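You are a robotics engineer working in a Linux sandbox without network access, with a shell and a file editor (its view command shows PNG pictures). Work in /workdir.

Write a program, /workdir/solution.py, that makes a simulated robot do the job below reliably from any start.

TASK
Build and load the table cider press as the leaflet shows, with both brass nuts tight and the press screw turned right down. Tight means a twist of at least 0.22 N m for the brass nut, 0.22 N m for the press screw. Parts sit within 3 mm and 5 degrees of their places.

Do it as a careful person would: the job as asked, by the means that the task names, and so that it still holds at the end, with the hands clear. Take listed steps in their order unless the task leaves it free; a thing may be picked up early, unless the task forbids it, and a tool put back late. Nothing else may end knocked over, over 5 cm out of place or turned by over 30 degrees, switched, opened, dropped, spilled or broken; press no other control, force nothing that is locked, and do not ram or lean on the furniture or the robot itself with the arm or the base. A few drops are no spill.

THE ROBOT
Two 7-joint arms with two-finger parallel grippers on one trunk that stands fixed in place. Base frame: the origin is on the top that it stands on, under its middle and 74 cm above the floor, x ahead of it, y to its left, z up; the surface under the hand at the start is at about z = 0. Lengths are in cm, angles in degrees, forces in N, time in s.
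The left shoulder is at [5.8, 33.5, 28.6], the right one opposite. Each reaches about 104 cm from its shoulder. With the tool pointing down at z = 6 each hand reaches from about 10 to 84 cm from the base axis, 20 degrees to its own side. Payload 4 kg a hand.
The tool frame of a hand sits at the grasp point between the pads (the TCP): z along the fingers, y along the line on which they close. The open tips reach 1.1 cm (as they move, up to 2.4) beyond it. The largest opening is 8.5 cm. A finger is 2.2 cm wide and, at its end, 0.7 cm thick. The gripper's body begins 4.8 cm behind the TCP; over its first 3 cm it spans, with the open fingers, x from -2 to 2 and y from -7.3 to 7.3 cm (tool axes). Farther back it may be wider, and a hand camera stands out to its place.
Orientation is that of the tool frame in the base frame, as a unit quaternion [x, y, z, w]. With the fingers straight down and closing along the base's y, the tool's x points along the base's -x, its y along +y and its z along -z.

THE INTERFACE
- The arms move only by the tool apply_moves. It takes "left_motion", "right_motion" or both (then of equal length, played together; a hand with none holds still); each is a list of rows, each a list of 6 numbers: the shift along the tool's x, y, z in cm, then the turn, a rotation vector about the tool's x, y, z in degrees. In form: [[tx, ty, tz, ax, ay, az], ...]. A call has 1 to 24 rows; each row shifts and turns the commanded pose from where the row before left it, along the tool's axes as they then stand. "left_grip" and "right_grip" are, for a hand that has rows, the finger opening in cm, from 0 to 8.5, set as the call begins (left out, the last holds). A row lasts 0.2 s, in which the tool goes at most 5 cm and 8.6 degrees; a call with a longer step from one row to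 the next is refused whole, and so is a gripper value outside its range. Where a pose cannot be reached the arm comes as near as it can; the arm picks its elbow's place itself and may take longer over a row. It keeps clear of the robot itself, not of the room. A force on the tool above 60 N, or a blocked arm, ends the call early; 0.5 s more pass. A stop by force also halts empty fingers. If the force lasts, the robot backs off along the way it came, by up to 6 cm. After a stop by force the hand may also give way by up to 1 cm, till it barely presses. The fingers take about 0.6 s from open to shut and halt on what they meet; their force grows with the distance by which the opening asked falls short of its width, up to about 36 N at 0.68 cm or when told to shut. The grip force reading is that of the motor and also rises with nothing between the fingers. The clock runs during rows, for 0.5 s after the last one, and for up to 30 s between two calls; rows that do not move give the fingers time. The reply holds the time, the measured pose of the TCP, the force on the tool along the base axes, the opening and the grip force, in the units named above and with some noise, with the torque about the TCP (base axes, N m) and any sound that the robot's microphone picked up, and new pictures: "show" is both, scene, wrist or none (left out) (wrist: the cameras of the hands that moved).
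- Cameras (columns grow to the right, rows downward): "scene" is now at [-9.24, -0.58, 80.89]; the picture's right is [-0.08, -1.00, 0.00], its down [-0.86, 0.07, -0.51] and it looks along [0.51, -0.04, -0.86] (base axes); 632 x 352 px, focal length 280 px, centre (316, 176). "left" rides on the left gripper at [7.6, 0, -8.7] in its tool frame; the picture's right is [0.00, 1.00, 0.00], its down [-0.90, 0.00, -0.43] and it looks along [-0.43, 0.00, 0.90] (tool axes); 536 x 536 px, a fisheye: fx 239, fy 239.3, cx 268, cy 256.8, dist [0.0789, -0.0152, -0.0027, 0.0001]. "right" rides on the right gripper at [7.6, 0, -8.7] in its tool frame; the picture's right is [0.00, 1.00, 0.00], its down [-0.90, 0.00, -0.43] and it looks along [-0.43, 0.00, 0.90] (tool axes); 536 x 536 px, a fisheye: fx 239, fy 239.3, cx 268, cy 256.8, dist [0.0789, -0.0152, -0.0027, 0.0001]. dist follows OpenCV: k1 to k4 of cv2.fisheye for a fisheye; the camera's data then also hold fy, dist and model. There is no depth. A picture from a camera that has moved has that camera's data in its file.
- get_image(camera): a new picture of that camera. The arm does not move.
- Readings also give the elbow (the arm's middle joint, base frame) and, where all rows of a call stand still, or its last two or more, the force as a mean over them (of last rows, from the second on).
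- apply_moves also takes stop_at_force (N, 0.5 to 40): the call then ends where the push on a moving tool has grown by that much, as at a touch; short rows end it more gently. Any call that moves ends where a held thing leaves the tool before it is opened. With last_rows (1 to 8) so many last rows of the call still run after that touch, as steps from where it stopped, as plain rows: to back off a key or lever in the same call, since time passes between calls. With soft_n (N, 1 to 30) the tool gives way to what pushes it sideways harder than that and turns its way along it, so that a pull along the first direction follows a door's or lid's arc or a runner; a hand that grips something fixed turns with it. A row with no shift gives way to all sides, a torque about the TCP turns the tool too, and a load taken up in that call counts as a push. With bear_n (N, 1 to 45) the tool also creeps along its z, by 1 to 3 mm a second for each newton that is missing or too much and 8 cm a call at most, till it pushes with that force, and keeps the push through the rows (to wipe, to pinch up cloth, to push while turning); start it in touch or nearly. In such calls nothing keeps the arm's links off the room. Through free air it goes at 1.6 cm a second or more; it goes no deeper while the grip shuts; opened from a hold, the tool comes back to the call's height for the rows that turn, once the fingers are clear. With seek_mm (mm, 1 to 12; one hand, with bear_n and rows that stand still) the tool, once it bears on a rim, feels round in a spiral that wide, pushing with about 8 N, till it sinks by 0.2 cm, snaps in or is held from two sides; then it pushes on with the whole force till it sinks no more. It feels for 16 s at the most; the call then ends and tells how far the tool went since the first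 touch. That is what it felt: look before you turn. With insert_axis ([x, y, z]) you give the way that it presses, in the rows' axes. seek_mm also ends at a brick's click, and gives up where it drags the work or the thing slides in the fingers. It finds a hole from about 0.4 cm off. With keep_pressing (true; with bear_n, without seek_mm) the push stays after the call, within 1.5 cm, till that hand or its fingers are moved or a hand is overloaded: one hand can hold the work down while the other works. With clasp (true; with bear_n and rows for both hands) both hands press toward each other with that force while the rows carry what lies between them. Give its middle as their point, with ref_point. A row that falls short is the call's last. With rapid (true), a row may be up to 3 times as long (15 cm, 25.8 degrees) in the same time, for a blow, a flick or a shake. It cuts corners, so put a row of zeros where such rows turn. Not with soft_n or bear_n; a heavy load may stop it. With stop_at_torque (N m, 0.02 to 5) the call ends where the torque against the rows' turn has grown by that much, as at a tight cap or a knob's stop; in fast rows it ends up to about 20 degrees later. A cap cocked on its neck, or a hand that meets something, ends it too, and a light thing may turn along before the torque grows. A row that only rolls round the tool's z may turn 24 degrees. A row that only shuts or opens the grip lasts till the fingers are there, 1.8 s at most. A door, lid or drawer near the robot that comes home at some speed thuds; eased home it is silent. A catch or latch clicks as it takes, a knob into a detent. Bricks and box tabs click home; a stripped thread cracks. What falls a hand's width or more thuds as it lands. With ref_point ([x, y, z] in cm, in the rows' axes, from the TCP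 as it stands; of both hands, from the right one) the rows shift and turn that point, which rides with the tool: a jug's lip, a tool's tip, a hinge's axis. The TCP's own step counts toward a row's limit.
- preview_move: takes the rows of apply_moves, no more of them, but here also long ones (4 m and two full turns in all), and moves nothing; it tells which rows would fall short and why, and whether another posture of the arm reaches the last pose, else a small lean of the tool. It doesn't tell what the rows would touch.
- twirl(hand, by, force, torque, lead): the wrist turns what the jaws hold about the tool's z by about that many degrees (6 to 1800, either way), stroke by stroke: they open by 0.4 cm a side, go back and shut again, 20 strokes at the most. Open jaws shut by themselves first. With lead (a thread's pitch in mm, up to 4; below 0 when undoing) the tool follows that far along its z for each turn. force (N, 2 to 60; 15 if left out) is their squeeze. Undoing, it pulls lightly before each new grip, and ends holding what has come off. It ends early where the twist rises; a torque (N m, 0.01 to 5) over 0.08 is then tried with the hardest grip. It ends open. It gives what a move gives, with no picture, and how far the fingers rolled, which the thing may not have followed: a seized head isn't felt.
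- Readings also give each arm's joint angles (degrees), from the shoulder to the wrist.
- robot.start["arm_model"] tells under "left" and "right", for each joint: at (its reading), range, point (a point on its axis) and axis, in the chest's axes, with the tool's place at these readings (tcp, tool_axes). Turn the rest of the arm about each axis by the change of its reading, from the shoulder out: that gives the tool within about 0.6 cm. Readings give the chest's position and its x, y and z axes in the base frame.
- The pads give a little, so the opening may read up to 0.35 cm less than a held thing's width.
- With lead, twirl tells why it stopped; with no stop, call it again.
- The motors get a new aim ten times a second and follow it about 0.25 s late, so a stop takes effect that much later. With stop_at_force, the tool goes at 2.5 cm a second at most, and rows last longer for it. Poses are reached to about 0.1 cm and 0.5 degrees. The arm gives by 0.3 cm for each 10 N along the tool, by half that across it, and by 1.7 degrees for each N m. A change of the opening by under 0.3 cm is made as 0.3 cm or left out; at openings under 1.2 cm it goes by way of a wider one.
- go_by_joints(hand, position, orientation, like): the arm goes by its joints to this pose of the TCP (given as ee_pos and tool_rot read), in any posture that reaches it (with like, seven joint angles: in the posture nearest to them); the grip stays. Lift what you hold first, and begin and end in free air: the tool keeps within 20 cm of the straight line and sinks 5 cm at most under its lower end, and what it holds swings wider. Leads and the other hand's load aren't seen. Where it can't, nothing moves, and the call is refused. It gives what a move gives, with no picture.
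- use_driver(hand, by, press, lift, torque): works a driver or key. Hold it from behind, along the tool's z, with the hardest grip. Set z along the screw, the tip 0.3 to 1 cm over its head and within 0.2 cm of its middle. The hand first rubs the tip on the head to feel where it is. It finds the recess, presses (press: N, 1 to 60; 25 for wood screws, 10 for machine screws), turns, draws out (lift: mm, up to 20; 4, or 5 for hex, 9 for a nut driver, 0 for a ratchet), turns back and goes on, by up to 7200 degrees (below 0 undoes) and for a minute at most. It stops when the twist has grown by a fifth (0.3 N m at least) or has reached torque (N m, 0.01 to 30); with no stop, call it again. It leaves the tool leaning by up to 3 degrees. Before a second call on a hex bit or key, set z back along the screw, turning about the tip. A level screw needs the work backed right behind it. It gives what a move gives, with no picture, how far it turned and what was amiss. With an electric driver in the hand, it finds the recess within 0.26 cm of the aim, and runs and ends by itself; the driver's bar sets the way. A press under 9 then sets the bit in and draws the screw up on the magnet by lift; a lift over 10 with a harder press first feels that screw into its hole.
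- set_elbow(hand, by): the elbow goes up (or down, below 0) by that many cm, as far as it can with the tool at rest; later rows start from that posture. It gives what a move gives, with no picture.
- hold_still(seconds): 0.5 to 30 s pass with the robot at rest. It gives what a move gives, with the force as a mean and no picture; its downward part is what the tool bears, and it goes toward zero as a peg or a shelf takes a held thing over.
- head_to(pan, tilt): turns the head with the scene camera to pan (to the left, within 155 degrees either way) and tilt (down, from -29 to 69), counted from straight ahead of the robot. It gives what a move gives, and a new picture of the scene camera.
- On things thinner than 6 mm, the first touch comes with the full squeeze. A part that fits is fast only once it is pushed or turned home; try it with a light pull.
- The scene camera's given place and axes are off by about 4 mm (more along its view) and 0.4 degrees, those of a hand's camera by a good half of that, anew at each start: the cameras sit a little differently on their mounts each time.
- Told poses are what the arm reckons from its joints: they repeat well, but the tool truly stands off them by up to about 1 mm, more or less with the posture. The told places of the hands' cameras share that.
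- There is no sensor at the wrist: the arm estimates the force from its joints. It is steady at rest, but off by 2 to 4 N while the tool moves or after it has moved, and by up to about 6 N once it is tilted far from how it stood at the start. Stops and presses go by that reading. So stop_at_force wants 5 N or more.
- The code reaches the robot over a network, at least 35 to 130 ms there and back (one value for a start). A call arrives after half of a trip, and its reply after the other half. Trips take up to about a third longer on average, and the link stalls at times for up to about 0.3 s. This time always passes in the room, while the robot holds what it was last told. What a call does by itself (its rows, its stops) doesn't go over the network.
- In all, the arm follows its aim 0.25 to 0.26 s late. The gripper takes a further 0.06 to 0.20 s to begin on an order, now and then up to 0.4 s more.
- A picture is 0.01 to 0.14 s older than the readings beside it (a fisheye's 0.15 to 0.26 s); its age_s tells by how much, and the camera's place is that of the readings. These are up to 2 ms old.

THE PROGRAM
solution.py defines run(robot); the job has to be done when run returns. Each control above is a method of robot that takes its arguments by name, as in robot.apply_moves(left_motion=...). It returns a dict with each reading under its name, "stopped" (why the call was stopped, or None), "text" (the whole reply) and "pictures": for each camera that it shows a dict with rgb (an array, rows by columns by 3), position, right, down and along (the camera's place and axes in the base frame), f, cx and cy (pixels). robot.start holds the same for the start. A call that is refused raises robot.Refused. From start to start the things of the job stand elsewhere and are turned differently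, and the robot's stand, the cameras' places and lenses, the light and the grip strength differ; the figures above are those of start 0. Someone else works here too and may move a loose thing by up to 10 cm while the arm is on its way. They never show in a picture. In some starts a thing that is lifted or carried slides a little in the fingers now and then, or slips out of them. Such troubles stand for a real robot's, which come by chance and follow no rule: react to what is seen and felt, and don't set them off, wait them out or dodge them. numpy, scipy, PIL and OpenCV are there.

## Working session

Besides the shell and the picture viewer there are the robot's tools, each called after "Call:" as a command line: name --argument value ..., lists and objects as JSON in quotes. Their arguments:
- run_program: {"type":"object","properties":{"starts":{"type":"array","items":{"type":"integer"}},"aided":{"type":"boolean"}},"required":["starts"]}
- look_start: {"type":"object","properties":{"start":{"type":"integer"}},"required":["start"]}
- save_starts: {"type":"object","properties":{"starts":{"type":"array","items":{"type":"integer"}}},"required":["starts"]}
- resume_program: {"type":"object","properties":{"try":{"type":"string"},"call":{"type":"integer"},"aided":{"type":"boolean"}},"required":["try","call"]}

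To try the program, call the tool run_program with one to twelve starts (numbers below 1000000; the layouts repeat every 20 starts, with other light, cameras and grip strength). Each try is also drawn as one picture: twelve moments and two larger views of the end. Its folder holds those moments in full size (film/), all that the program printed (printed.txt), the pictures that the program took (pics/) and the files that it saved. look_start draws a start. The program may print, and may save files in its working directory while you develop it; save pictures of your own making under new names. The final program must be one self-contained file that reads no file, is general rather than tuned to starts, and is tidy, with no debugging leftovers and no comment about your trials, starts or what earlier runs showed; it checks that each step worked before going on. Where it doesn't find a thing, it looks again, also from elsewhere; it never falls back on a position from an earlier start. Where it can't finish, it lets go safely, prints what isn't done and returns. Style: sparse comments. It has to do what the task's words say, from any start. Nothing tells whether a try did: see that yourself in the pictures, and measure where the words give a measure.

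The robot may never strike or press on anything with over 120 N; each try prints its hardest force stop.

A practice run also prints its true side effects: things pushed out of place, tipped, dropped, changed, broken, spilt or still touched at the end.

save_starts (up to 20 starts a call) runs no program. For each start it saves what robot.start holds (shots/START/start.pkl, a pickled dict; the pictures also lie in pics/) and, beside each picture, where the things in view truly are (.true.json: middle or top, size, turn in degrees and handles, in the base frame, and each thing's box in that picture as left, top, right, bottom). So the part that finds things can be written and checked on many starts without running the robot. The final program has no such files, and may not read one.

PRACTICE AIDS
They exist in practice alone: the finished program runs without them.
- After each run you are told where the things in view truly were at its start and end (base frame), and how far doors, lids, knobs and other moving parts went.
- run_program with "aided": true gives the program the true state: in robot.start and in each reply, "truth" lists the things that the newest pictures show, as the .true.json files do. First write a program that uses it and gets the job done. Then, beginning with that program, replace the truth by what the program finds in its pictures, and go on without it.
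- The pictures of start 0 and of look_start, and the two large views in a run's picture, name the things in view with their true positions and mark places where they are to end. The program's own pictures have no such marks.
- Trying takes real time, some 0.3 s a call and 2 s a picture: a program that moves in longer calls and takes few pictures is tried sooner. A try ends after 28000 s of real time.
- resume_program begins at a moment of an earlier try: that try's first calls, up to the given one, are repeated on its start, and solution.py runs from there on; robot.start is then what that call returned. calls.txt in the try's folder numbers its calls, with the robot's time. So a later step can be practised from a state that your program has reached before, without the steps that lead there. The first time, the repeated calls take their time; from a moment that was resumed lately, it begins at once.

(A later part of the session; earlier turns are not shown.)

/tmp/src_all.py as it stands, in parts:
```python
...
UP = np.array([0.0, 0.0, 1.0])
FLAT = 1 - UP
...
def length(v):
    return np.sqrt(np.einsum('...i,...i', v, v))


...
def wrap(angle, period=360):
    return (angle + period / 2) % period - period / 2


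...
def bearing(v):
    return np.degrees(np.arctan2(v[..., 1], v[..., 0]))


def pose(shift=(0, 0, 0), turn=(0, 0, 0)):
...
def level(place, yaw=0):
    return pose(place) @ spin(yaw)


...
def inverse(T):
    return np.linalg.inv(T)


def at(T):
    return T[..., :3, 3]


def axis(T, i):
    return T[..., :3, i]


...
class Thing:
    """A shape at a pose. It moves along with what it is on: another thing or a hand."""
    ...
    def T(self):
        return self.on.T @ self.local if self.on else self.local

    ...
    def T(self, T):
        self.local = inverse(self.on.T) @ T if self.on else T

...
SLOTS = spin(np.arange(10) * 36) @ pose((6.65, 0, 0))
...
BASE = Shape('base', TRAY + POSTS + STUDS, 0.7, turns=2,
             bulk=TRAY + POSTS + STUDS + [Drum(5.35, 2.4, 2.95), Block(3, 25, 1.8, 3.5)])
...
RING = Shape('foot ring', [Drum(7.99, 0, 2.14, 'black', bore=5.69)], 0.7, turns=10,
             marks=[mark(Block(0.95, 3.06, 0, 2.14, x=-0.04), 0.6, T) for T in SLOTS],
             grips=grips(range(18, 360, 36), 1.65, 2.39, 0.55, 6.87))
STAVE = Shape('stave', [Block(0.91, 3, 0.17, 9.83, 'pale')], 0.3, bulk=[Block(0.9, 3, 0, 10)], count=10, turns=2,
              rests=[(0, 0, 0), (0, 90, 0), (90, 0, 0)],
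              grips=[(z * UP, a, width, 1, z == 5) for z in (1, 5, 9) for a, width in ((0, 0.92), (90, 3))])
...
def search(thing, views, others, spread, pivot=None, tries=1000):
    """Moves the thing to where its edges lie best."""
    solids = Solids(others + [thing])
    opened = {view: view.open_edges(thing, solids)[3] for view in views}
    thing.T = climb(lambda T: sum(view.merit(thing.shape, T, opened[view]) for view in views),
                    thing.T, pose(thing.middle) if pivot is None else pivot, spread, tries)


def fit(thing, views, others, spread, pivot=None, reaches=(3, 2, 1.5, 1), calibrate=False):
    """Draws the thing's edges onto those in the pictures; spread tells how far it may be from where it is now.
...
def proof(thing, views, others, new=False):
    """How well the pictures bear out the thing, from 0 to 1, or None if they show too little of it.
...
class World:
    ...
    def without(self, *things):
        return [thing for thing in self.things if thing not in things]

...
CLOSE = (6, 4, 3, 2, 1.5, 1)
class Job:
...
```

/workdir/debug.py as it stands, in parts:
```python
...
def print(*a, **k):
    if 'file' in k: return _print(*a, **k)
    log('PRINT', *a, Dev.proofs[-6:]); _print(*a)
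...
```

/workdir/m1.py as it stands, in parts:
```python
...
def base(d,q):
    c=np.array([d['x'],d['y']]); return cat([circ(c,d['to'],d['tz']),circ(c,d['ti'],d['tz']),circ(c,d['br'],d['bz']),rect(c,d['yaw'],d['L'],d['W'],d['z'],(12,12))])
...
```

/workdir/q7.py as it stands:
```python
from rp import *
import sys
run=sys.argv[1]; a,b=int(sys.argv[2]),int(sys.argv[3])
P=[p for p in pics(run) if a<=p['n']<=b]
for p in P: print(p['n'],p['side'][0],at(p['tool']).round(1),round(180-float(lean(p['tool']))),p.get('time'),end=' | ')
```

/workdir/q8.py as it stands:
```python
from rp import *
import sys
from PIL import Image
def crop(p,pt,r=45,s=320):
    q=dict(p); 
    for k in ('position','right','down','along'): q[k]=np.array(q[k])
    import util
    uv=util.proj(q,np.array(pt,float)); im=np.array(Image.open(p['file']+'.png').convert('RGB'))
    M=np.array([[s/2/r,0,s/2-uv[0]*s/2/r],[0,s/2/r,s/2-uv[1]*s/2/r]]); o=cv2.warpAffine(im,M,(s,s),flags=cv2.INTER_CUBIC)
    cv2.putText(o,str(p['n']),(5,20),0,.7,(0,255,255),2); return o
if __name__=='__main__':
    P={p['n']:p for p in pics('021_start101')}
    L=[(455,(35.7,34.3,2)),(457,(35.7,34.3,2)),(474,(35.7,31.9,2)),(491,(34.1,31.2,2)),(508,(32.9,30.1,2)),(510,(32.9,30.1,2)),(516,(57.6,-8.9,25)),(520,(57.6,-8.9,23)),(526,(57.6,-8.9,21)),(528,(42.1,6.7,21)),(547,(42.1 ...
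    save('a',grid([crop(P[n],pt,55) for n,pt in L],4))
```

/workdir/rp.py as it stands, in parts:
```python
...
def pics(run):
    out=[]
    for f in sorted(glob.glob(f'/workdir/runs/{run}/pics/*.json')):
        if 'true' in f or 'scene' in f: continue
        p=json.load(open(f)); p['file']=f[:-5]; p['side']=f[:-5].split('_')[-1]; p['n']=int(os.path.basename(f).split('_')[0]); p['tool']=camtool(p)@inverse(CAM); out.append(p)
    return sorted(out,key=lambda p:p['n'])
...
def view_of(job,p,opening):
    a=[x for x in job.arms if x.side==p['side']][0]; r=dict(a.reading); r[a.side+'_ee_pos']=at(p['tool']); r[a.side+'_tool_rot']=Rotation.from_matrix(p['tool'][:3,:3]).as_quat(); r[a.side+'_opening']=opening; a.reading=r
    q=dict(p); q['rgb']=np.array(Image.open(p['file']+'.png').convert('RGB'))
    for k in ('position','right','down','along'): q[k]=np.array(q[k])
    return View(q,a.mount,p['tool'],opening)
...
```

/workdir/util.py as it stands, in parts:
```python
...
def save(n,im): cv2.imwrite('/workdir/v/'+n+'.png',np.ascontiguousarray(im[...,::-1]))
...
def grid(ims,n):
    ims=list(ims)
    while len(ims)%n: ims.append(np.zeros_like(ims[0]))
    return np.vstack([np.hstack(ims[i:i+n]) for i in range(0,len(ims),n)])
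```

View /workdir/v/a.png

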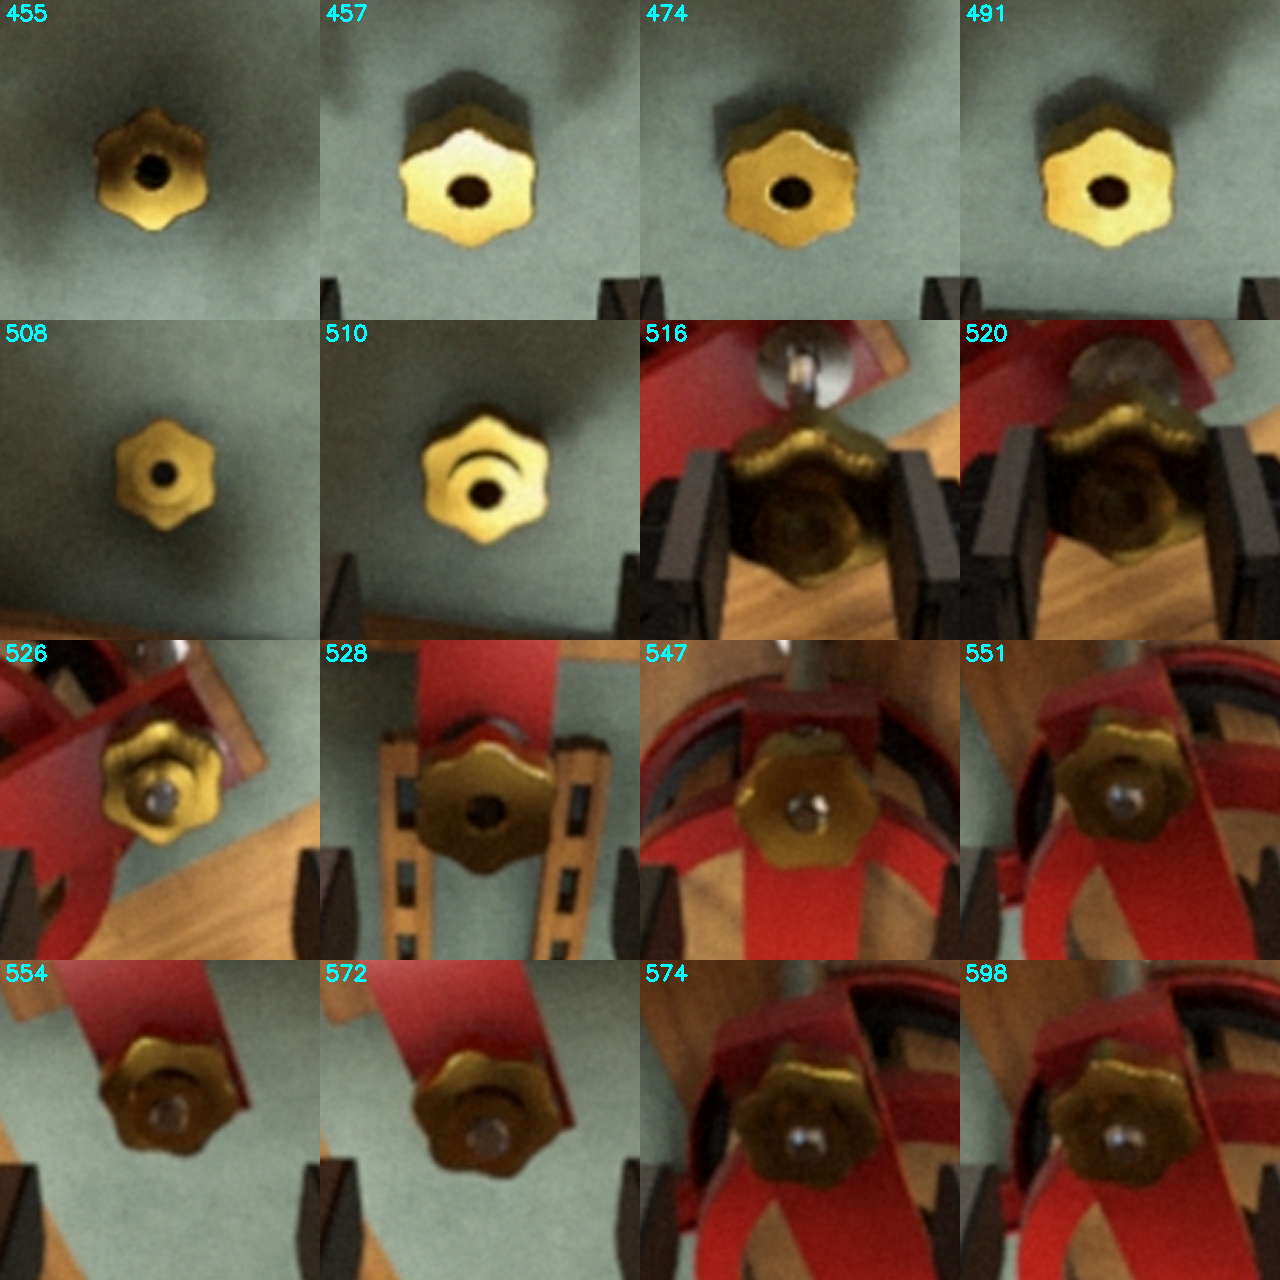

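```bash
cd /workdir && OMP_NUM_THREADS=1 python3 q7.py 021_start106 380 900; echo; grep -h -B3 "nut slipped" runs/0*/log.txt | cut -c1-150; grep -h -A1 "BRING brass" runs/01[6-9]*/log.txt runs/020*/log.txt | grep plan | grep -o "plan [a-z]*\|tilt [0-9.]* [0-9.]*" | paste - - | sort | uniq -c
```

```text
381 r [42.7 -8.2 19.5] 0 None | 383 r [47.7 11.  15.9] 0 None | 385 r [52.6  6.   8.7] 0 None | 391 r [40.6 -6.1 27.3] 0 None | 394 r [40.6 -6.  24.8] 0 None | 401 r [40.6 -6.  24.4] 0 None | 403 r [21.  29.2 16. ] 0 None | 405 r [20.8 29.3  9. ] 0 None | 411 r [35.  -0.3 26.8] 0 None | 414 r [34.9 -0.4 24.3] 0 None | 421 r [34.9 -0.4 26.7] 0 None | 423 r [22.6 32.1 16.1] 0 None | 425 r [25.  33.5  9. ] 0 None | 431 r [ 50.5 -16.   27. ] 0 None | 434 r [ 50.5 -16.   24.4] 0 None | 440 r [ 50.5 -16.   26.4] 0 None | 443 r [17.7 21.1 16.1] 0 None | 445 r [23.9 24.6  8.9] 0 None | 451 r [35.  -0.2 27.4] 0 None | 454 r [34.9 -0.4 24.9] 1 None | 460 r [34.9 -0.4 27.5] 0 None | 462 r [34.7 26.2 16.5] 26 None | 464 r [25.9 27.6 22.2] 0 None | 466 r [33.4 17.3 22.2] 0 None | 469 r [47.5 18.4 22.3] 0 None | 472 l [36.3 35.  22.3] 0 None | 474 l [56.6  8.1 20. ] 46 None | 477 l [48.4  4.3 22.3] 0 None | 479 l [46.6 16.8 22.3] 0 None | 481 l [59.2 18.6 22.3] 0 None | 483 l [62.   9.8 22.3] 0 None | 485 l [59.7  7.  21.3] 0 None | 487 l [47.  19.7 21.4] 0 None | 490 l [34.2 32.4 21.3] 0 None | 493 l [21.5 45.1 21.3] 0 None | 495 l [24.5 32.8 21.3] 0 None | 497 l [34.5 19.8 21.3] 0 None | 499 l [47.3  7.1 21.3] 0 None | 501 l [57.2 -3.1 21.3] 0 None | 503 l [69.4 -3.9 19.6] 15 None | 505 l [ 37.  -15.7  21.2] 0 None | 507 l [24.3 -3.  21.4] 0 None | 509 l [11.5  9.8 21.2] 0 None | 511 l [10.1 16.  21.3] 0 None | 516 r [ 46.  -34.9  21.3] 0 None | 518 r [ 59.7 -25.9  21.2] 0 None | 520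 r [ 71.4 -34.9  21.3] 0 None | 522 r [ 58.7 -47.7  21.2] 1 None | 524 r [ 80.7 -22.8  19.5] 15 None | 526 r [ 70.8 -14.7  21.3] 0 None | 528 r [ 58.1 -27.4  21.2] 0 None | 530 r [ 49.1 -21.2  21.3] 0 None | 533 r [ 36.5 -33.9  21.3] 0 None | 535 r [ 49.1 -33.6  21.2] 0 None | 537 r [ 61.8 -46.3  21.2] 0 None | 539 r [ 70.8 -40.   21.3] 0 None | 541 r [ 80.  -27.7  19.6] 15 None | 543 r [59.1 -5.7 21.3] 0 None | 545 r [49.1  4.3 21.3] 0 None | 547 r [36.4 -8.5 26.2] 0 None | 549 r [ 23.7 -21.1  21.3] 0 None | 551 r [14.7 -9.4 21.3] 0 None | 553 r [23.7  4.3 21.3] 0 None | 556 r [18.5 17.1 21.3] 0 None | 558 r [27.4 28.7 21.3] 0 None | 560 r [36.4 17.  21.2] 0 None | 565 l [ 8.5 14.6 21.2] 0 None | 567 l [47.4 30.4 17.9] 36 None | 570 l [42.1 26.1  7.8] 36 None | 572 l [29.7 32.4 21.3] 0 None | 575 l [19.6 48.  21.5] 0 None | 577 l [21.6 28.7 26.2] 0 None | 580 l [29.9 19.8 21.4] 0 None | 582 l [42.7  7.1 21.3] 0 None | 584 l [52.6 22.6 21.3] 0 None | 586 l [65.4 10.  21.3] 0 None | 588 l [52.6 -2.8 21.3] 0 None | 590 l [ 39.8 -15.6  21.3] 0 None | 592 l [27.2 -2.8 21.3] 0 None | 594 l [14.4  9.9 21.3] 0 None | 596 l [ 5.5 16.  21.4] 0 None | 600 r [ 42.3 -30.9  21.4] 0 None | 602 r [ 55.  -18.3  21.2] 0 None | 604 r [66.8 -9.3 21.2] 0 None | 606 r [ 76.  -22.8  19.6] 15 None | 608 r [ 66.8 -34.8  21.2] 0 None | 612 r [ 57.9 -41.   21.2] 0 None | 615 r [38.5 20.3 15.3] 48 None | 617 r [41.6 26.4  8.6] 43 None | 625 r [ 50.9 -18.2  26.7] 54 None | 628 r [ 50.7 -18.2  24.1] 54 None | 635 r [ 50.8 -18.2  23.7] 54 None | 643 r [ 51.1 -18.5  26.6] 55 None | 645 r [ 39.1 -17.   35.1] 0 None | 647 r [49.  -7.3 35.1] 0 None | 649 r [50.  -0.9 22.2] 0 None | 651 r [ 34.6 -12.6  22.2] 0 None | 653 r [ 40.8 -20.5  22.2] 0 None | 655 r [ 58.9 -11.7  22.2] 0 None | 657 r [52.4 -5.7 21.2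] 0 None | 659 r [35.9  6.  21.3] 0 None | 661 r [20.5 15.9 21.4] 0 None | 665 r [17.2 12.5 21.2] 0 None | 667 r [14.3 -8.  21.3] 0 None | 669 r [ 23.4 -19.8  21.2] 0 None | 671 r [ 33.2 -29.8  21.3] 0 None | 673 r [ 48.7 -32.3  21.2] 0 None | 675 r [ 58.8 -22.3  21.2] 0 None | 677 r [ 70.4 -13.3  21.3] 0 None | 679 r [58.7 -4.3 21.2] 0 None | 681 r [48.8  5.7 21.3] 0 None | 683 r [39.8 17.4 21.3] 0 None | 685 r [27.  30.1 21.2] 0 None | 687 r [ 79.6 -26.7  19.6] 15 None | 689 r [ 70.4 -38.7  21.2] 0 None | 691 r [ 57.7 -51.4  21.3] 0 None | 695 l [ 8.  15.9 21.3] 0 None | 700 l [13.8 47.1 17.7] 45 None | 702 l [17.2 47.4 22.3] 0 None | 704 l [25.2 35.9 22.3] 0 None | 706 l [32.9 50.4 22.3] 0 None | 708 l [22.2 59.  22.3] 0 None | 710 l [28.  29.2 21.3] 0 None | 712 l [36.9 17.3 21.3] 0 None | 714 l [21.5  7.4 21.3] 0 None | 716 l [15.2  5.9 21.3] 0 None | 718 l [ 9.  15.  21.3] 1 None | 720 l [22.7 23.8 21.4] 1 None | 722 l [47.2  2.3 21.3] 0 None | 724 l [57.1 17.7 21.4] 0 None | 727 l [62.3  4.9 21.3] 0 None | 729 l [53.3 -6.7 21.3] 0 None | 731 l [ 40.6 -19.5  21.3] 0 None | 733 l [27.9 -6.8 21.2] 0 None | 738 r [ 49.5 -33.2  21.2] 0 None | 740 r [ 59.6 -23.3  21.2] 0 None | 742 r [ 71.2 -14.2  21.3] 0 None | 744 r [ 80.5 -27.4  19.6] 15 None | 746 r [ 71.4 -39.7  21.3] 0 None | 748 r [ 58.6 -52.4  21.3] 0 None | 750 r [ 62.8 -61.1  21.3] 0 None | 752 r [ 46.2 -34.3  21.3] 0 None | 754 r [ 30.8 -24.4  21.3] 0 None | 756 r [ 17.1 -15.4  21.2] 0 None | 758 r [ 11.9 -10.2  21.3] 0 None | 760 r [24.6  2.6 21.1] 0 None | 763 r [33.6 -9.2 21.3] 0 None | 765 r [ 43.6 -19.2  21.3] 0 None | 767 r [ 55.3 -28.1  21.2] 0 None | 769 r [ 67.9 -15.5  21.3] 0 None | 771 r [56.3 -6.5 21.3] 0 None | 773 r [46.4  3.5 21.2] 0 None | 775 r [37.3 15.2 21.3] 0 None | 777 r [24.5 28.  21.2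] 0 None | 779 r [17.8 13.1 21.2] 0 None | 781 r [ 69.2 -44.4  21.1] 0 None | 783 r [ 77.9 -31.   19.7] 15 None | 787 l [ 5.4 13.9 21.3] 0 None | 790 l [16.3 44.9 23.7] 46 None | 794 l [12.4 49.5 22.4] 0 None | 797 l [14.7 48.4 22.3] 0 None | 800 l [22.3 26.  22.4] 0 None | 803 l [16.3 16.7 22.2] 1 None | 805 l [14.7 16.6 21.3] 0 None | 808 l [12.2 14.1 21.3] 0 None | 810 l [24.9  1.4 21.3] 0 None | 812 l [34.8 16.9 21.4] 1 None | 814 l [43.9 30.6 21.2] 0 None | 816 l [27.3 42.3 21.3] 0 None | 818 l [56.6 18.  21.3] 0 None | 820 l [62.8  1.4 21.4] 0 None | 822 l [56.6 -7.5 21.3] 0 None | 824 l [43.9  5.2 21.3] 0 None | 826 l [31.1 -7.6 21.4] 0 None | 828 l [ 40.1 -21.2  21.2] 0 None | 832 r [ 50.1 -36.7  21.2] 0 None | 835 r [ 61.7 -27.8  21.2] 0 None | 837 r [ 77.  -15.   19.7] 15 None | 839 r [ 77.7 -28.5  19.6] 15 None | 841 r [ 77.  -40.5  19.6] 15 None | 843 r [ 61.8 -53.3  21.2] 0 None | 845 r [ 58.9 -56.5  21.3] 0 None | 847 r [ 50.  -37.3  21.2] 0 None | 849 r [ 34.4 -27.3  21.2] 0 None | 851 r [ 20.8 -18.3  21.2] 0 None | 853 r [ 11.8 -12.2  21.2] 0 None | 855 r [24.4  0.7 21.3] 0 None | 857 r [34.4 -9.4 21.3] 0 None | 859 r [ 47.3 -22.1  21.2] 0 None | 861 r [ 59.  -31.   21.2] 0 None | 863 r [ 71.6 -18.3  21.3] 0 None | 865 r [59.  -5.6 21.2] 0 None | 867 r [47.2  3.4 21.3] 0 None | 869 r [37.2 13.4 21.2] 0 None | 871 r [24.5 25.9 21.2] 0 None | 873 r [19.3 13.4 21.2] 0 None | 875 r [ 71.8 -43.7  21.2] 0 None | 878 r [ 80.9 -31.2  19.5] 15 None | 881 l [ 6.6 13.6 21.4] 0 None | 883 l [ 5.9 15.4 21.3] 0 None | 886 l [22.7 23.8 21.2] 0 None | 888 l [30.2 19.2 21.3] 0 None | 891 l [40.1 34.6 21.3] 0 None | 894 l [19.9 47.4 21.2] 0 None | 896 l [52.9 22.  21.4] 0 None | 898 l [65.6  9.2 21.3] 0 None | 900 l [55.6 -6.2 21.3] 0 None | 
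[409 788]  plan left 2.2 [41.24 33.43  2.07] w 2.93 tilt 12.0 12.0 to [57.74 -8.69 20.77] 
[411 791]  confirm [ 0.04 -0.01 -0.  ] [('s nut', 0.82), ('screw', 0.66)] 
[415 798]    call apply_moves {} [41.45 33.7   8.44] F [-1.2, -0.5, 0.7] T [0.0, -0.18, 0.13] o 0.0 j7 -30.1 stopped in row 5 (left hand): the held th
[415 798] PRINT Trying again: the brass nut slipped out [('s nut', 0.82), ('screw', 0.66)]
--
[419 774]  plan right 1.73 [31.01 14.46  2.07] w 2.93 tilt 0.0 0.0 to [ 50.59 -15.97  20.77] 
[421 778]  confirm [ 0.    0.03 -0.  ] [('s nut', 0.84), ('screw', 0.46)] 
[425 784]    call apply_moves {} [31.1  14.5   7.83] F [-0.1, 0.0, -1.3] T [-0.16, 0.12, -0.07] o 0.0 j7 112.9 stopped in row 5 (right hand): the held
[425 784] PRINT Trying again: the brass nut slipped out [('s nut', 0.84), ('screw', 0.46)]
      5 plan left	tilt 0.0 0.0
      5 plan left	tilt 12.0 12.0
      1 plan left	tilt 16.48 1.07
      1 plan left	tilt 24.0 24.0
      1 plan left	tilt 4.47 13.16
      1 plan left	tilt 42.98 53.76
     36 plan right	tilt 0.0 0.0
      1 plan right	tilt 12.0 12.0
```

View /workdir/runs/021_start106/film.png

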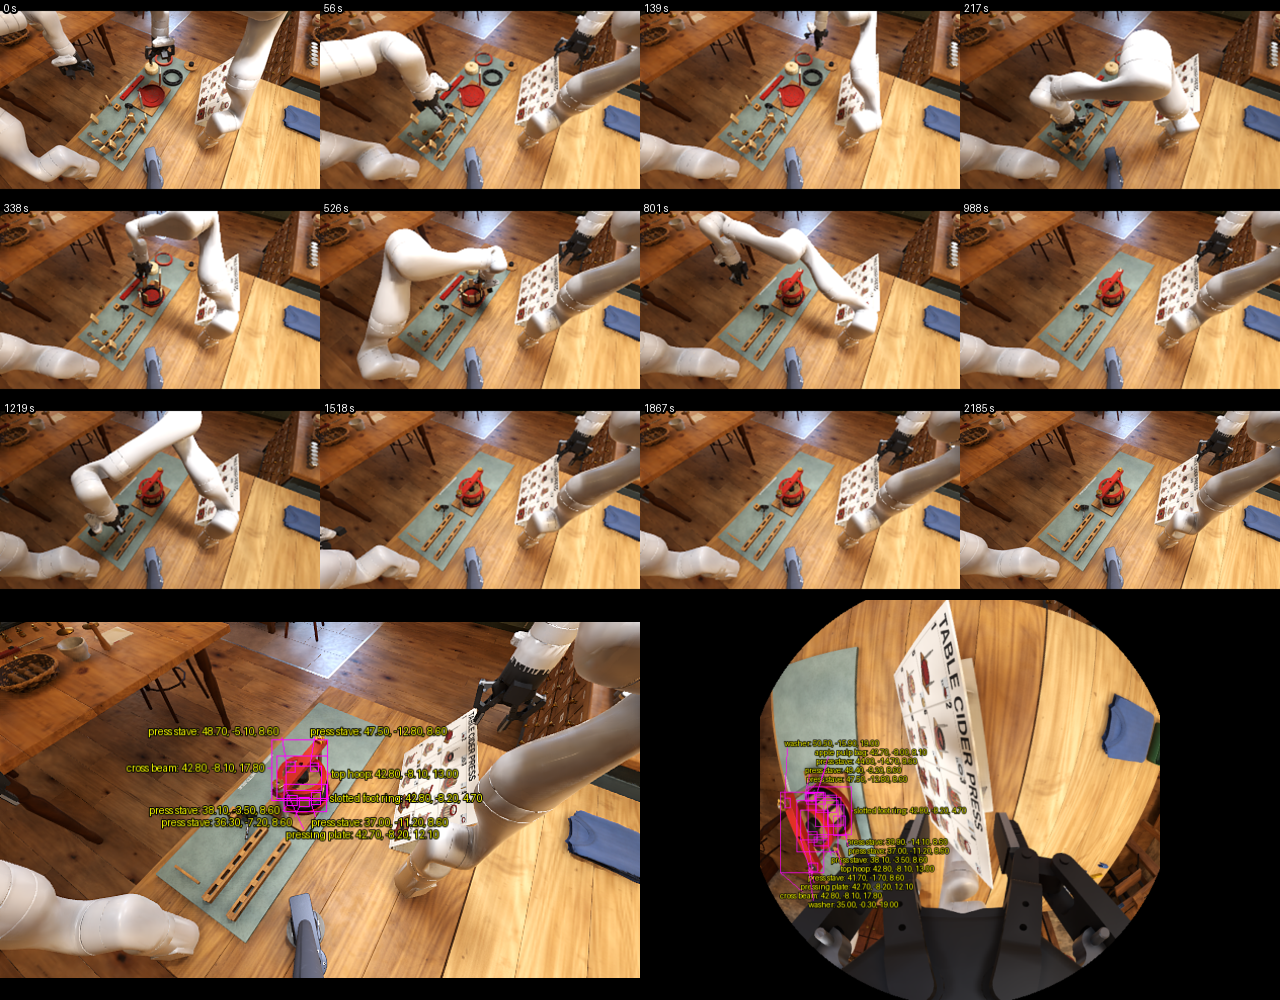

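```bash
cd /workdir && cat > q9.py <<'E'
from q8 import *
P={p['n']:p for p in pics('021_start106')}
N=(42.1,26.4,2.5); S=(50.5,-15.9,21)
L=[(462,N,70),(469,N,55),(567,N,55),(570,N,70),(615,N,55),(617,N,70),(625,(50.5,-16,25),80),(628,(50.5,-16,23),80),(635,(50.5,-16,22),80),(643,S,80),(645,S,55),(647,S,55),(655,S,70),(675,S,70),(765,S,70),(859,S,70)]
save('a',grid([crop(P[n],pt,r) for n,pt,r in L],4))
E
OMP_NUM_THREADS=1 python3 q9.py
```

```text
(no output)
```

View /workdir/v/a.png

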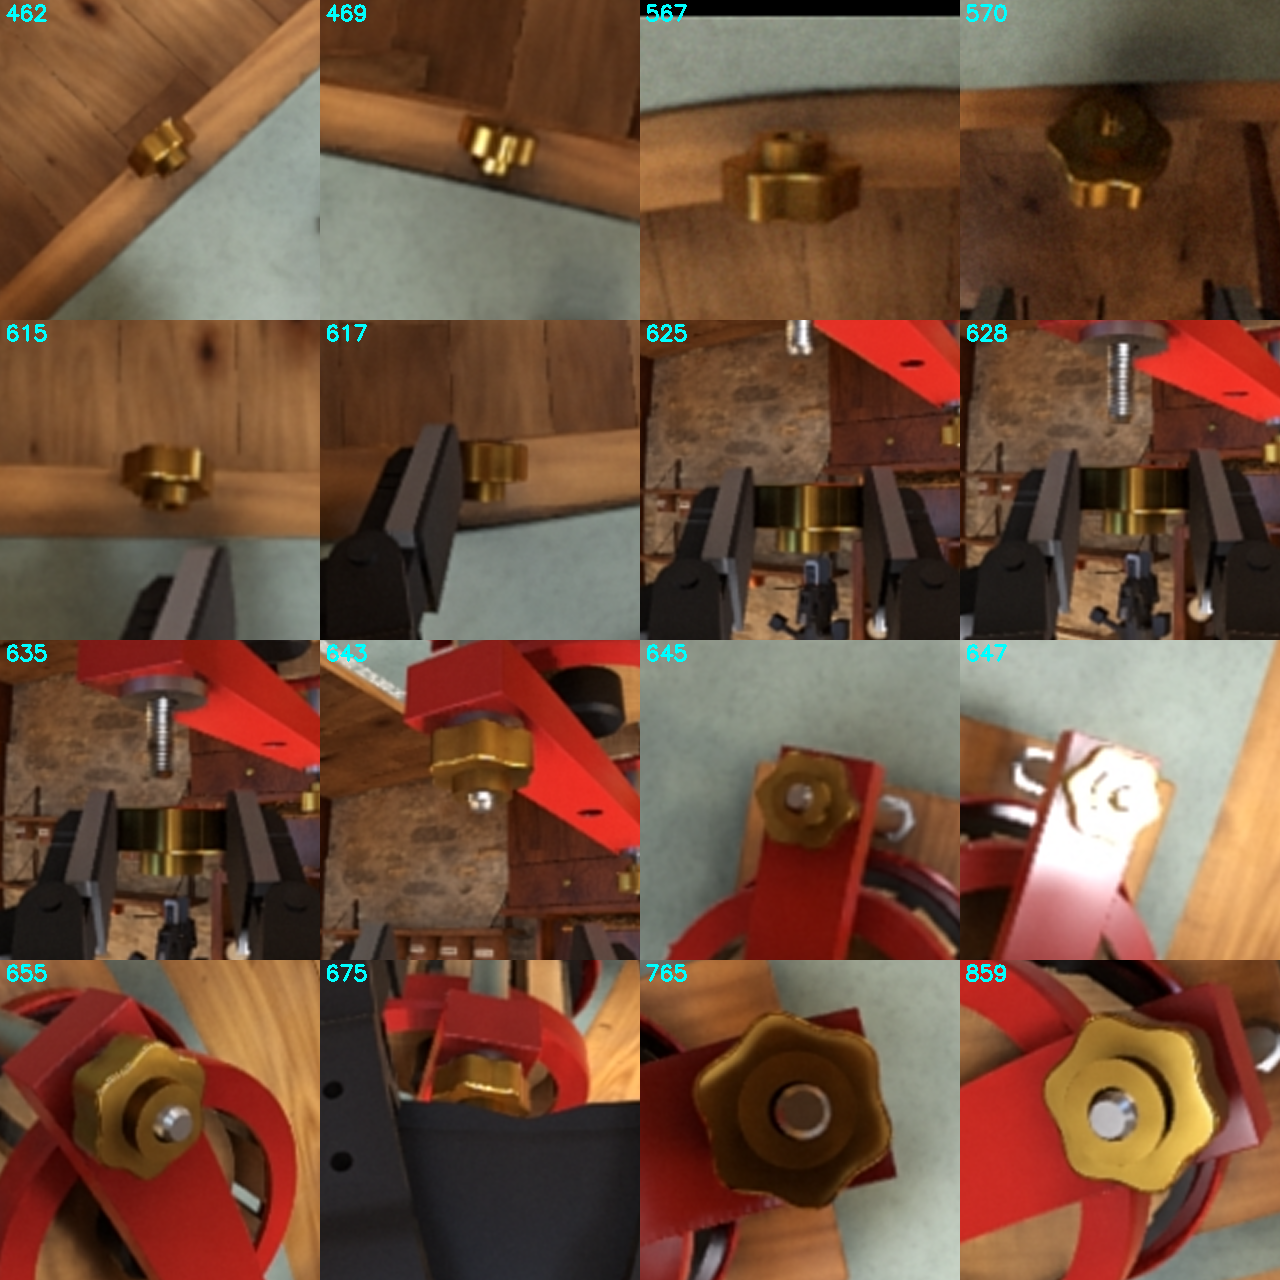

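```bash
cd /workdir && OMP_NUM_THREADS=1 python3 q7.py 021_start102 40 520
```

```text
42 r [ 47.3 -25.7  29.2] 0 None | 45 r [ 59.4 -37.8  29.2] 0 None | 48 r [ 66.1 -25.6  29.2] 0 None | 50 r [ 61.1 -16.7  29.2] 0 None | 54 r [ 60.3 -36.8  16.7] 0 None | 56 r [ 63.5 -30.6   9.7] 0 None | 64 r [49.7 -6.9 12. ] 0 None | 67 r [49.6 -6.9  9.6] 1 None | 74 r [49.6 -6.9 12.5] 0 None | 77 r [25.9  3.3 20.5] 0 None | 79 r [23.   9.7 16.5] 0 None | 87 r [ 47.5 -12.7  25.4] 0 None | 90 r [ 47.7 -12.6  17.1] 0 None | 98 r [ 47.6 -12.7  19.2] 0 None | 101 r [21.4 18.8 20.6] 0 None | 103 r [23.9 25.6 16.6] 0 None | 112 r [38.3 -3.5 25.3] 0 None | 115 r [38.2 -3.4 17.2] 0 None | 120 r [38.1 -3.5 19.9] 0 None | 122 r [32.3 13.1 20.5] 0 None | 124 r [38.2  9.8 16.7] 0 None | 131 r [48.7 -5.1 25.5] 0 None | 135 r [48.7 -5.2 17.2] 0 None | 142 r [48.7 -5.3 18.8] 0 None | 144 r [27.4 23.1 20.7] 0 None | 146 r [32.5 18.3 16.6] 0 None | 153 r [ 36.8 -11.3  25.5] 0 None | 156 r [ 36.9 -11.2  17.3] 0 None | 163 r [ 36.8 -11.1  19. ] 1 None | 165 r [17.1 13.7 20.5] 0 None | 167 r [19.5 12.  16.7] 0 None | 174 r [45.9 -2.2 25.4] 0 None | 178 r [46.  -2.2 17.2] 1 None | 185 r [45.8 -2.3 19.3] 0 None | 187 r [19.2 23.6 20.4] 12 None | 190 r [17.  27.8 16.5] 12 None | 196 r [42.  -1.6 25.4] 12 None | 200 r [42.2 -1.5 17.2] 12 None | 206 r [42.1 -1.5 17.1] 12 None | 216 r [41.9 -1.4 19.3] 12 None | 219 r [18.2  8.8 20.6] 0 None | 221 r [13.4 13.6 16.6] 0 None | 228 r [49.4 -9.  25.5] 0 None | 231 r [49.5 -8.9 17.3] 0 None | 238 r [49.4 -8.9 17.1] 0 None | 247 r [49.2 -8.9 19.5] 0 None | 249 r [28.1 26.6 20.5] 12 None | 251 r [32.8 31.7 16.6] 12 None | 258 r [ 44.  -14.6  25.4] 12 None | 261 r [ 43.7 -14.7  17.2] 12 None | 267 r [ 43.6 -14.6  17. ] 12 None | 277 r [ 43.7 -14.5  19. ] 12 None | 279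 r [14.7 22.1 20.6] 12 None | 281 r [14.6 22.  16.6] 12 None | 287 r [36.1 -7.3 25.4] 12 None | 291 r [36.  -7.4 17.2] 12 None | 298 r [36.1 -7.4 19.2] 12 None | 300 r [10.3 23.2 20.3] 24 None | 302 r [11.8 20.6 16.5] 24 None | 310 r [ 39.3 -13.4  25.5] 25 None | 313 r [ 39.3 -13.5  17.1] 25 None | 319 r [ 39.2 -13.5  17.2] 24 None | 330 r [ 38.7 -13.7  17. ] 24 None | 341 r [ 38.8 -13.3  17. ] 25 None | 353 r [ 59.3 -29.2  15. ] 24 None | 356 r [ 59.2 -29.3  12.5] 24 None | 363 r [ 59.2 -29.2  16.3] 24 None | 365 r [ 36.2 -18.9  22.3] 0 None | 367 r [ 23.8 -17.   22.3] 0 None | 369 r [29.4 -5.5 22.2] 0 None | 371 r [ 40.8 -11.3  22.1] 0 None | 374 r [ 59.2 -24.1  20.5] 0 None | 376 r [ 59.1 -30.9  16.6] 0 None | 382 r [ 39.9 -13.9  25.6] 3 None | 386 r [ 40.  -14.1  17.2] 4 None | 392 r [ 40.  -14.3  17.1] 3 None | 404 r [ 39.3 -13.9  17.1] 4 None | 415 r [ 39.7 -13.9  17. ] 4 None | 426 r [ 59.  -30.   14.6] 2 None | 429 r [ 59.  -29.9  12.1] 2 None | 435 r [ 59.  -29.9  16. ] 6 None | 437 r [ 40.9 -15.8  22.3] 0 None | 439 r [ 28.4 -17.9  22.3] 0 None | 441 r [25.2 -9.  22.2] 0 None | 443 r [38.8 -3.1 22.3] 0 None | 445 r [ 55.6 -24.1  20.6] 0 None | 447 r [ 59.2 -30.2  16.7] 0 None | 454 r [ 40.2 -14.5  25.6] 0 None | 457 r [ 40.3 -14.3  17.2] 0 None | 463 r [ 40.2 -14.3  17.2] 0 None | 475 r [ 40.6 -14.4  18.9] 1 None | 477 r [ 75.1 -27.8  16.7] 24 None | 479 r [ 81.2 -31.2   9.6] 24 None | 486 r [ 38.4 -13.8  19.7] 31 None | 489 r [ 38.6 -13.7  17.5] 31 None | 495 r [ 38.5 -13.5  19.8] 31 None | 497 r [62.7 -8.  19. ] 0 None | 499 r [ 68.4 -13.2  14.9] 0 None | 506 r [42.7 -8.2 26.2] 0 None | 509 r [42.8 -8.1 23.8] 0 None | 516 r [42.8 -8.1 18. ] 0 None | 518 r [ 68.8 -38.   17.7] 0 None | 520 r [ 71.2 -45.1  10.8] 0 None | 
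```

```bash
cd /workdir && cat > q10.py <<'E'
from q8 import *
P={p['n']:p for p in pics('021_start102')}
L=[(n,(40.5,-12.5,6),95) for n in (298,310,313,319,330,341,371,382,386,392,404,415,443,457,463,475)]
save('a',grid([crop(P[n],pt,r) for n,pt,r in L],4))
E
OMP_NUM_THREADS=1 python3 q10.py; awk '{print $1,$2,$4}' runs/021_start102/calls.txt | sed -n 255,420p | sed 's/apply_moves/m/' | tr '\n' ';'
```

```text
255 496.1 m;256 497.0 m;257 498.6 m;258 499.6 m;259 503.0 m;260 504.0 m;261 505.4 m;262 506.4 m;263 508.6 m;264 510.0 m;265 511.1 m;266 512.7 m;267 518.3 m;268 521.6 m;269 522.6 m;270 523.5 m;271 527.4 m;272 528.4 m;273 529.2 m;274 530.2 m;275 531.5 m;276 532.7 m;277 533.5 m;278 534.5 m;279 535.7 m;280 536.5 m;281 537.8 m;282 539.0 m;283 556.3 m;284 557.5 m;285 574.4 m;286 575.6 m;287 576.3 m;288 577.3 m;289 578.6 m;290 579.5 m;291 580.9 m;292 582.1 m;293 599.0 m;294 600.2 m;295 617.4 m;296 618.6 m;297 619.6 m;298 620.5 m;299 621.8 m;300 622.6 m;301 624.0 m;302 625.2 m;303 642.2 m;304 643.4 m;305 660.6 m;306 661.7 m;307 662.7 m;308 667.3 m;309 668.3 m;310 669.1 m;311 670.9 m;312 671.8 m;313 672.8 m;314 673.8 m;315 674.8 m;316 675.9 m;317 677.5 m;318 678.4 m;319 682.5 m;320 683.4 m;321 685.2 m;322 686.2 m;323 687.8 m;324 688.7 m;325 690.3 m;326 691.3 m;327 695.1 m;328 697.3 set_elbow;329 698.3 m;330 700.1 m;331 701.0 m;332 703.2 m;333 704.6 m;334 705.6 m;335 707.1 m;336 711.1 m;337 712.1 m;338 713.0 m;339 716.9 m;340 717.9 m;341 719.0 m;342 719.7 m;343 721.2 m;344 722.4 m;345 723.1 m;346 724.1 m;347 725.5 m;348 726.4 m;349 727.7 m;350 728.9 m;351 746.1 m;352 747.3 m;353 764.5 m;354 765.6 m;355 766.8 m;356 767.8 m;357 768.8 m;358 770.5 m;359 771.3 m;360 772.9 m;361 774.1 m;362 791.3 m;363 792.5 m;364 809.6 m;365 810.8 m;366 811.7 m;367 812.7 m;368 814.5 m;369 815.4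 m;370 816.6 m;371 833.8 m;372 834.9 m;373 851.8 m;374 853.0 m;375 854.1 m;376 858.8 m;377 859.8 m;378 860.9 m;379 862.6 m;380 863.6 m;381 864.9 m;382 865.9 m;383 866.9 m;384 867.9 m;385 869.4 m;386 870.4 m;387 873.4 m;388 874.4 m;389 876.0 m;390 876.9 m;391 878.8 m;392 879.7 m;393 882.1 m;394 883.1 m;395 886.2 m;396 887.1 m;397 889.0 m;398 889.9 m;399 892.2 m;400 893.6 m;401 894.8 m;402 896.4 m;403 900.1 m;404 901.1 m;405 902.0 m;406 906.0 m;407 906.9 m;408 908.0 m;409 909.0 m;410 910.4 m;411 911.6 m;412 912.4 m;413 913.3 m;414 914.7 m;415 915.5 m;416 916.9 m;417 918.1 m;418 935.2 m;419 936.5 m;420 953.6 m;
```

View /workdir/v/a.png

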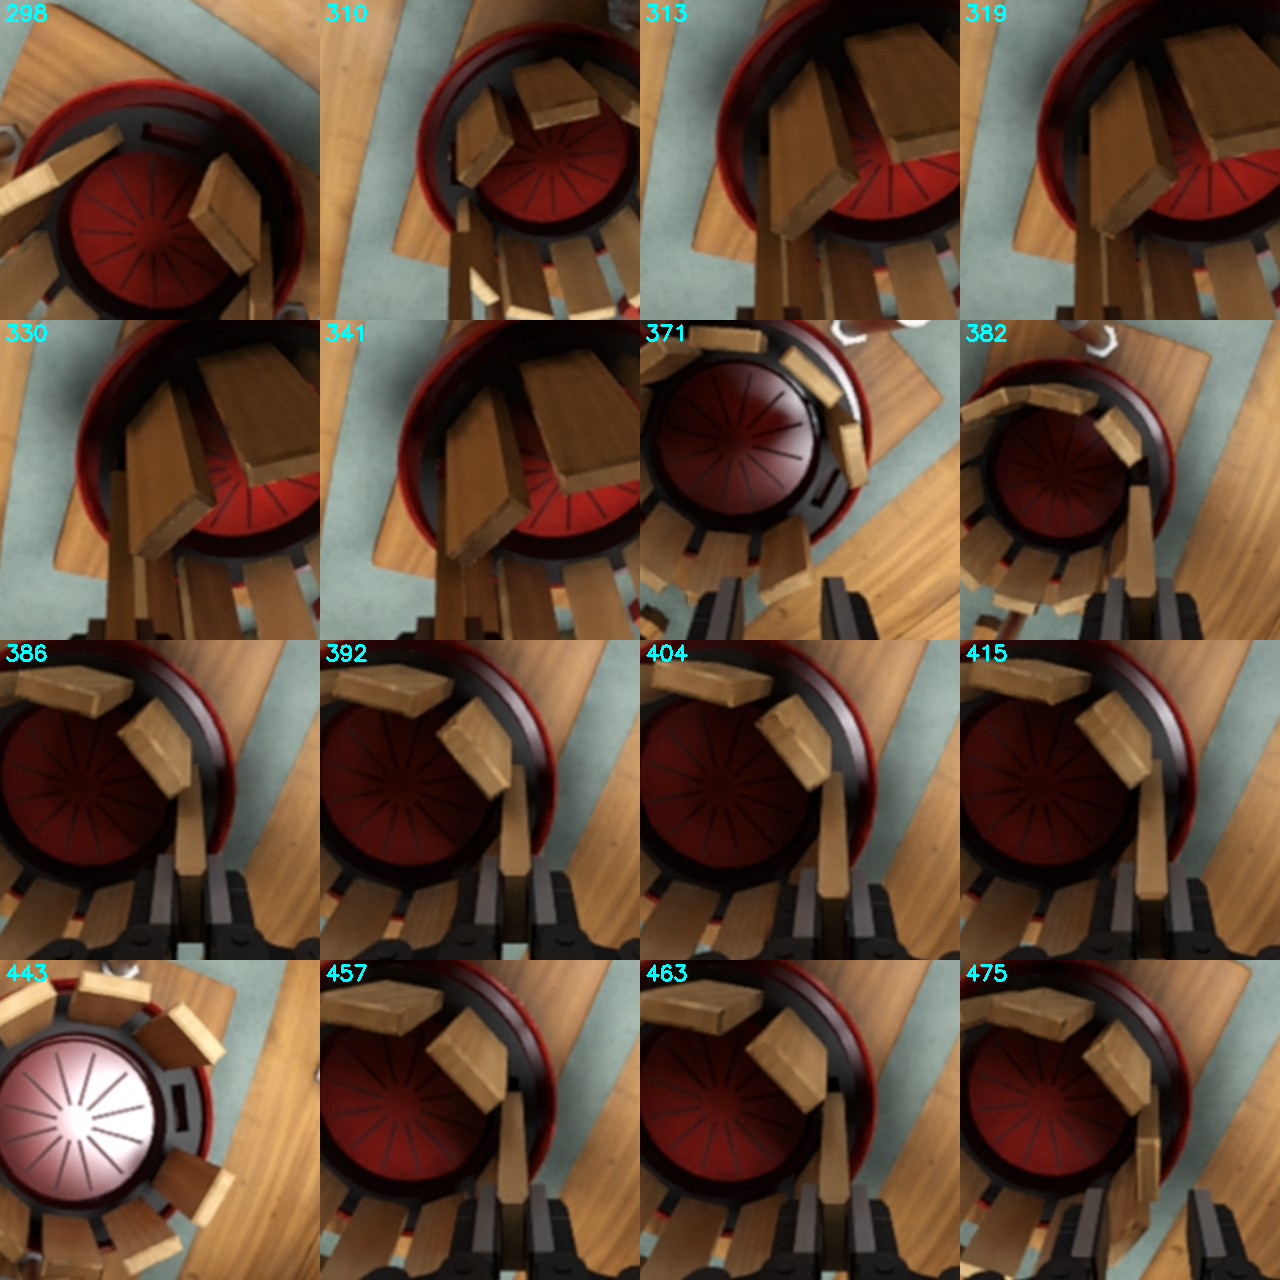

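```bash
cd /workdir && cat > q11.py <<'E'
from rp import *
import sys
run='021_start102'; P={p['n']:p for p in pics(run)}
job=Job(_R) if '_R' in globals() else None
import rp
job=Job(rp._R); W=job.world; base=Thing(BASE,level((42.76,-8.14,1.2),135),True); W.things.append(base)
V=[view_of(job,P[n],8.5) for n in sorted(P) if P[n]['side']=='right' and n>0][:3]
fit(base,V,[],[1,1,0,0,0,3],reaches=(5,5,4,3,2,1.5,1),calibrate=True); print(job.arms[0].mount,base.T[:3,3],bearing(axis(base.T,0)))
ring=Thing(RING,pose(2.4*UP),True,on=base); W.things.append(ring)
pickle.dump((job.arms[0].mount.copy(),base.T),open('/tmp/c102.pkl','wb'))
rel={98,120,142,163,185,216,247,277,298,475}
def rep(t): return f'{at(t.local)[:2]*10} {wrap(bearing(axis(t.local,0)),36):.1f}'
for n in sorted(P):
    p=P[n]
    if n<74 or n>476 or p['side']!='right' or length((at(p['tool'])-at(base.T))*FLAT)>16: continue
    v=view_of(job,p,2.7 if n in rel else 8.5 if at(p['tool'])[2]>21 and at(p['tool'])[2]<23 else .92)
    b=Thing(BASE,base.T); fit(b,[v],W.without(base),[.15,.15,.1,0,0,1],reaches=CLOSE[1:])
    r=Thing(RING,ring.local,on=base); fit(r,[v],W.without(ring),[.15,.15,.15,0,0,1],reaches=CLOSE[1:]); sc=proof(r,[v],W.without(ring))
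    ring.local=r.local; ring.local[2,3]=2.4
    s=''
    if n in rel:
        i=length((at(ring.T@SLOTS)-at(p['tool']))*FLAT).argmin(); st=Thing(STAVE,SLOTS[i],on=ring); search(st,[v],W.things,[.3,.3,0,0,0,5]); fit(st,[v],W.things,[.15,.15,.02,.3,.3,3],st.T,CLOSE[1:]); W.things.append(st)
        s=f'stave {i} rel ring {at(inverse(SLOTS[i])@st.local)[:2]*10} rel base {at(inverse(base.T@SLOTS[i])@st.T)[:2]*10} {proof(st,[v],W.without(st)):.2f}'
    print(n,'base d',((at(b.T)-at(base.T))*10)[:3].round(1),'ring',rep(ring),sc and round(sc,2),s)
E
OMP_NUM_THREADS=1 python3 q11.py
```

```text
[-0.01  0.03 -0.76  0.06  0.01  0.  ] [42.84 -8.08  1.2 ] 135.2573894659741
74 base d [-0.1 -0.3  0.4] ring [-0.77 -0.09] -0.1 0.87 
87 base d [-0.1 -0.2 -0.2] ring [-0.94 -0.37] -0.1 0.75 
90 base d [-0.   0.   0.1] ring [-0.74 -0.39] -0.1 0.69 
98 base d [-0.2 -0.2  0.2] ring [-0.88 -0.21] -0.1 0.66 stave 5 rel ring [-0.98 -0.16] rel base [-0.1  -0.09] 0.57
112 base d [-0.5  0.7 -0.2] ring [ 0.03 -0.58] -0.1 0.65 
115 base d [-0.6  0.8  0.3] ring [ 0.37 -0.44] -0.1 0.75 
120 base d [-0.6  0.5  0.2] ring [ 0.3 -0.4] -0.0 0.57 stave 0 rel ring [-0.61  0.3 ] rel base [-0.31 -0.11] 0.72
131 base d [-0.5  0.   0.1] ring [-0.09 -0.02] 0.1 0.79 
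135 base d [-0.9  0.1  0.2] ring [0.1  0.46] -0.0 0.79 
142 base d [-0.9  0.1  0.1] ring [0.13 0.32] -0.0 0.77 stave 7 rel ring [-0.71 -0.13] rel base [-1.05 -0.12] 0.93
153 base d [-0.7  0.6 -0.2] ring [ 0.24 -0.27] -0.2 0.66 
156 base d [-1.1  0.7  0.3] ring [ 0.65 -0.05] -0.1 0.7 
163 base d [-0.9  0.7  0.2] ring [ 0.47 -0.18] -0.0 0.67 stave 2 rel ring [-0.8  -2.32] rel base [-0.83 -2.85] 0.70
174 base d [-0.7 -0.2 -0.1] ring [-0.39  0.01] 0.0 0.74 
178 base d [-1.1 -0.4 -0. ] ring [-0.14  0.85] -0.0 0.76 
185 base d [-0.6  0.2  0. ] ring [-0. -0.] 0.2 0.75 stave 8 rel ring [-0.23  2.93] rel base [-0.24  3.11] 0.25
196 base d [-0.2 -0.1  0.1] ring [-0.49 -0.04] 0.2 0.79 
200 base d [-0.6 -0.2  0.3] ring [-0.24 -0.08] 0.1 0.76 
206 base d [-0.5 -0.1  0.3] ring [ 0.22 -0.15] 0.1 0.79 
216 base d [-0.4  0.3  0.2] ring [ 0.51 -0.6 ] 0.3 0.81 stave 9 rel ring [-0.46  0.42] rel base [0.3  0.57] 0.87
228 base d [-0.3 -0.4 -0.5] ring [-0.05 -0.28] 0.4 0.72 
231 base d [-1.5 -0.3  0.8] ring [0.54 0.55] 0.3 0.69 
238 base d [-0.6 -0.3  0.1] ring [ 0.48 -0.44] 0.5 0.75 
247 base d [-0.5 -0.1 -0. ] ring [ 1.22 -0.13] 0.6 0.72 stave 6 rel ring [-0.63 -0.02] rel base [-1.54  1.53] 0.79
258 base d [-0.9 -0.  -0.1] ring [1.32 0.2 ] 0.6 0.73 
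261 base d [-1.2  0.6 -0.1] ring [1.84 0.55] 0.6 0.42 
267 base d [-1.2  0.5 -0.1] ring [1.66 0.37] 0.6 0.43 
277 base d [-1.   0.7 -0.3] ring [1.67 0.64] 0.7 0.46 stave 4 rel ring [-0.81  0.32] rel base [-1.79 -0.37] 0.86
287 base d [-2.   0.7 -0.5] ring [2.62 0.58] 0.9 0.64 
291 base d [0.1 1.1 0.2] ring [ 1.66 -0.84] 0.9 0.46 
298 base d [-0.3  0.8  0. ] ring [ 1.63 -0.79] 0.7 0.48 stave 1 rel ring [-0.31 -0.01] rel base [ 0.54 -0.81] 0.51
310 base d [-0.6  0.2  0.8] ring [ 1.3  -0.83] 0.6 0.74 
313 base d [-0.6  1.1  0.6] ring [ 1.89 -0.97] 0.6 0.66 
319 base d [-0.5  1.   0.6] ring [ 1.86 -0.97] 0.5 0.61 
330 base d [-0.4  1.   0.5] ring [1.41 0.56] 0.6 0.51 
341 base d [-0.4  1.3  0.7] ring [0.91 0.52] 1.0 0.56 
365 base d [-1.   0.6 -0. ] ring [0.47 1.  ] 1.7 0.69 
369 base d [-0.2  0.4 -0.1] ring [0.05 0.75] 2.3 0.83 
371 base d [-1.1  0.1 -0.3] ring [-0.01  1.35] 2.5 0.69 
382 base d [-0.3  0.6  0. ] ring [0.09 0.77] 2.6 0.64 
386 base d [-0.7  0.2 -0.2] ring [0.35 1.35] 2.5 0.71 
392 base d [-0.7  0.1  0.1] ring [0.24 1.15] 2.5 0.67 
404 base d [-0.6  0.6  0. ] ring [0.25 1.14] 2.8 0.64 
415 base d [-0.6  0.7 -0. ] ring [-0.02  1.12] 3.1 0.51 
437 base d [0.  0.2 0. ] ring [-0.47  0.81] 3.2 0.55 
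443 base d [ 0.2  0.6 -0.2] ring [-0.49  0.22] 3.3 0.57 
454 base d [0.2 0.1 0. ] ring [-0.7  0.8] 3.4 0.47 
457 base d [-0.2  0.2 -0.3] ring [-0.46  0.7 ] 3.5 0.49 
463 base d [-0.   0.4 -0. ] ring [-0.34  0.35] 3.7 0.51 
475 base d [0.1 0.2 0.1] ring [0.24 0.76] 4.1 0.5 stave 3 rel ring [-0.68  2.44] rel base [-0.37  6.63] 0.74
```

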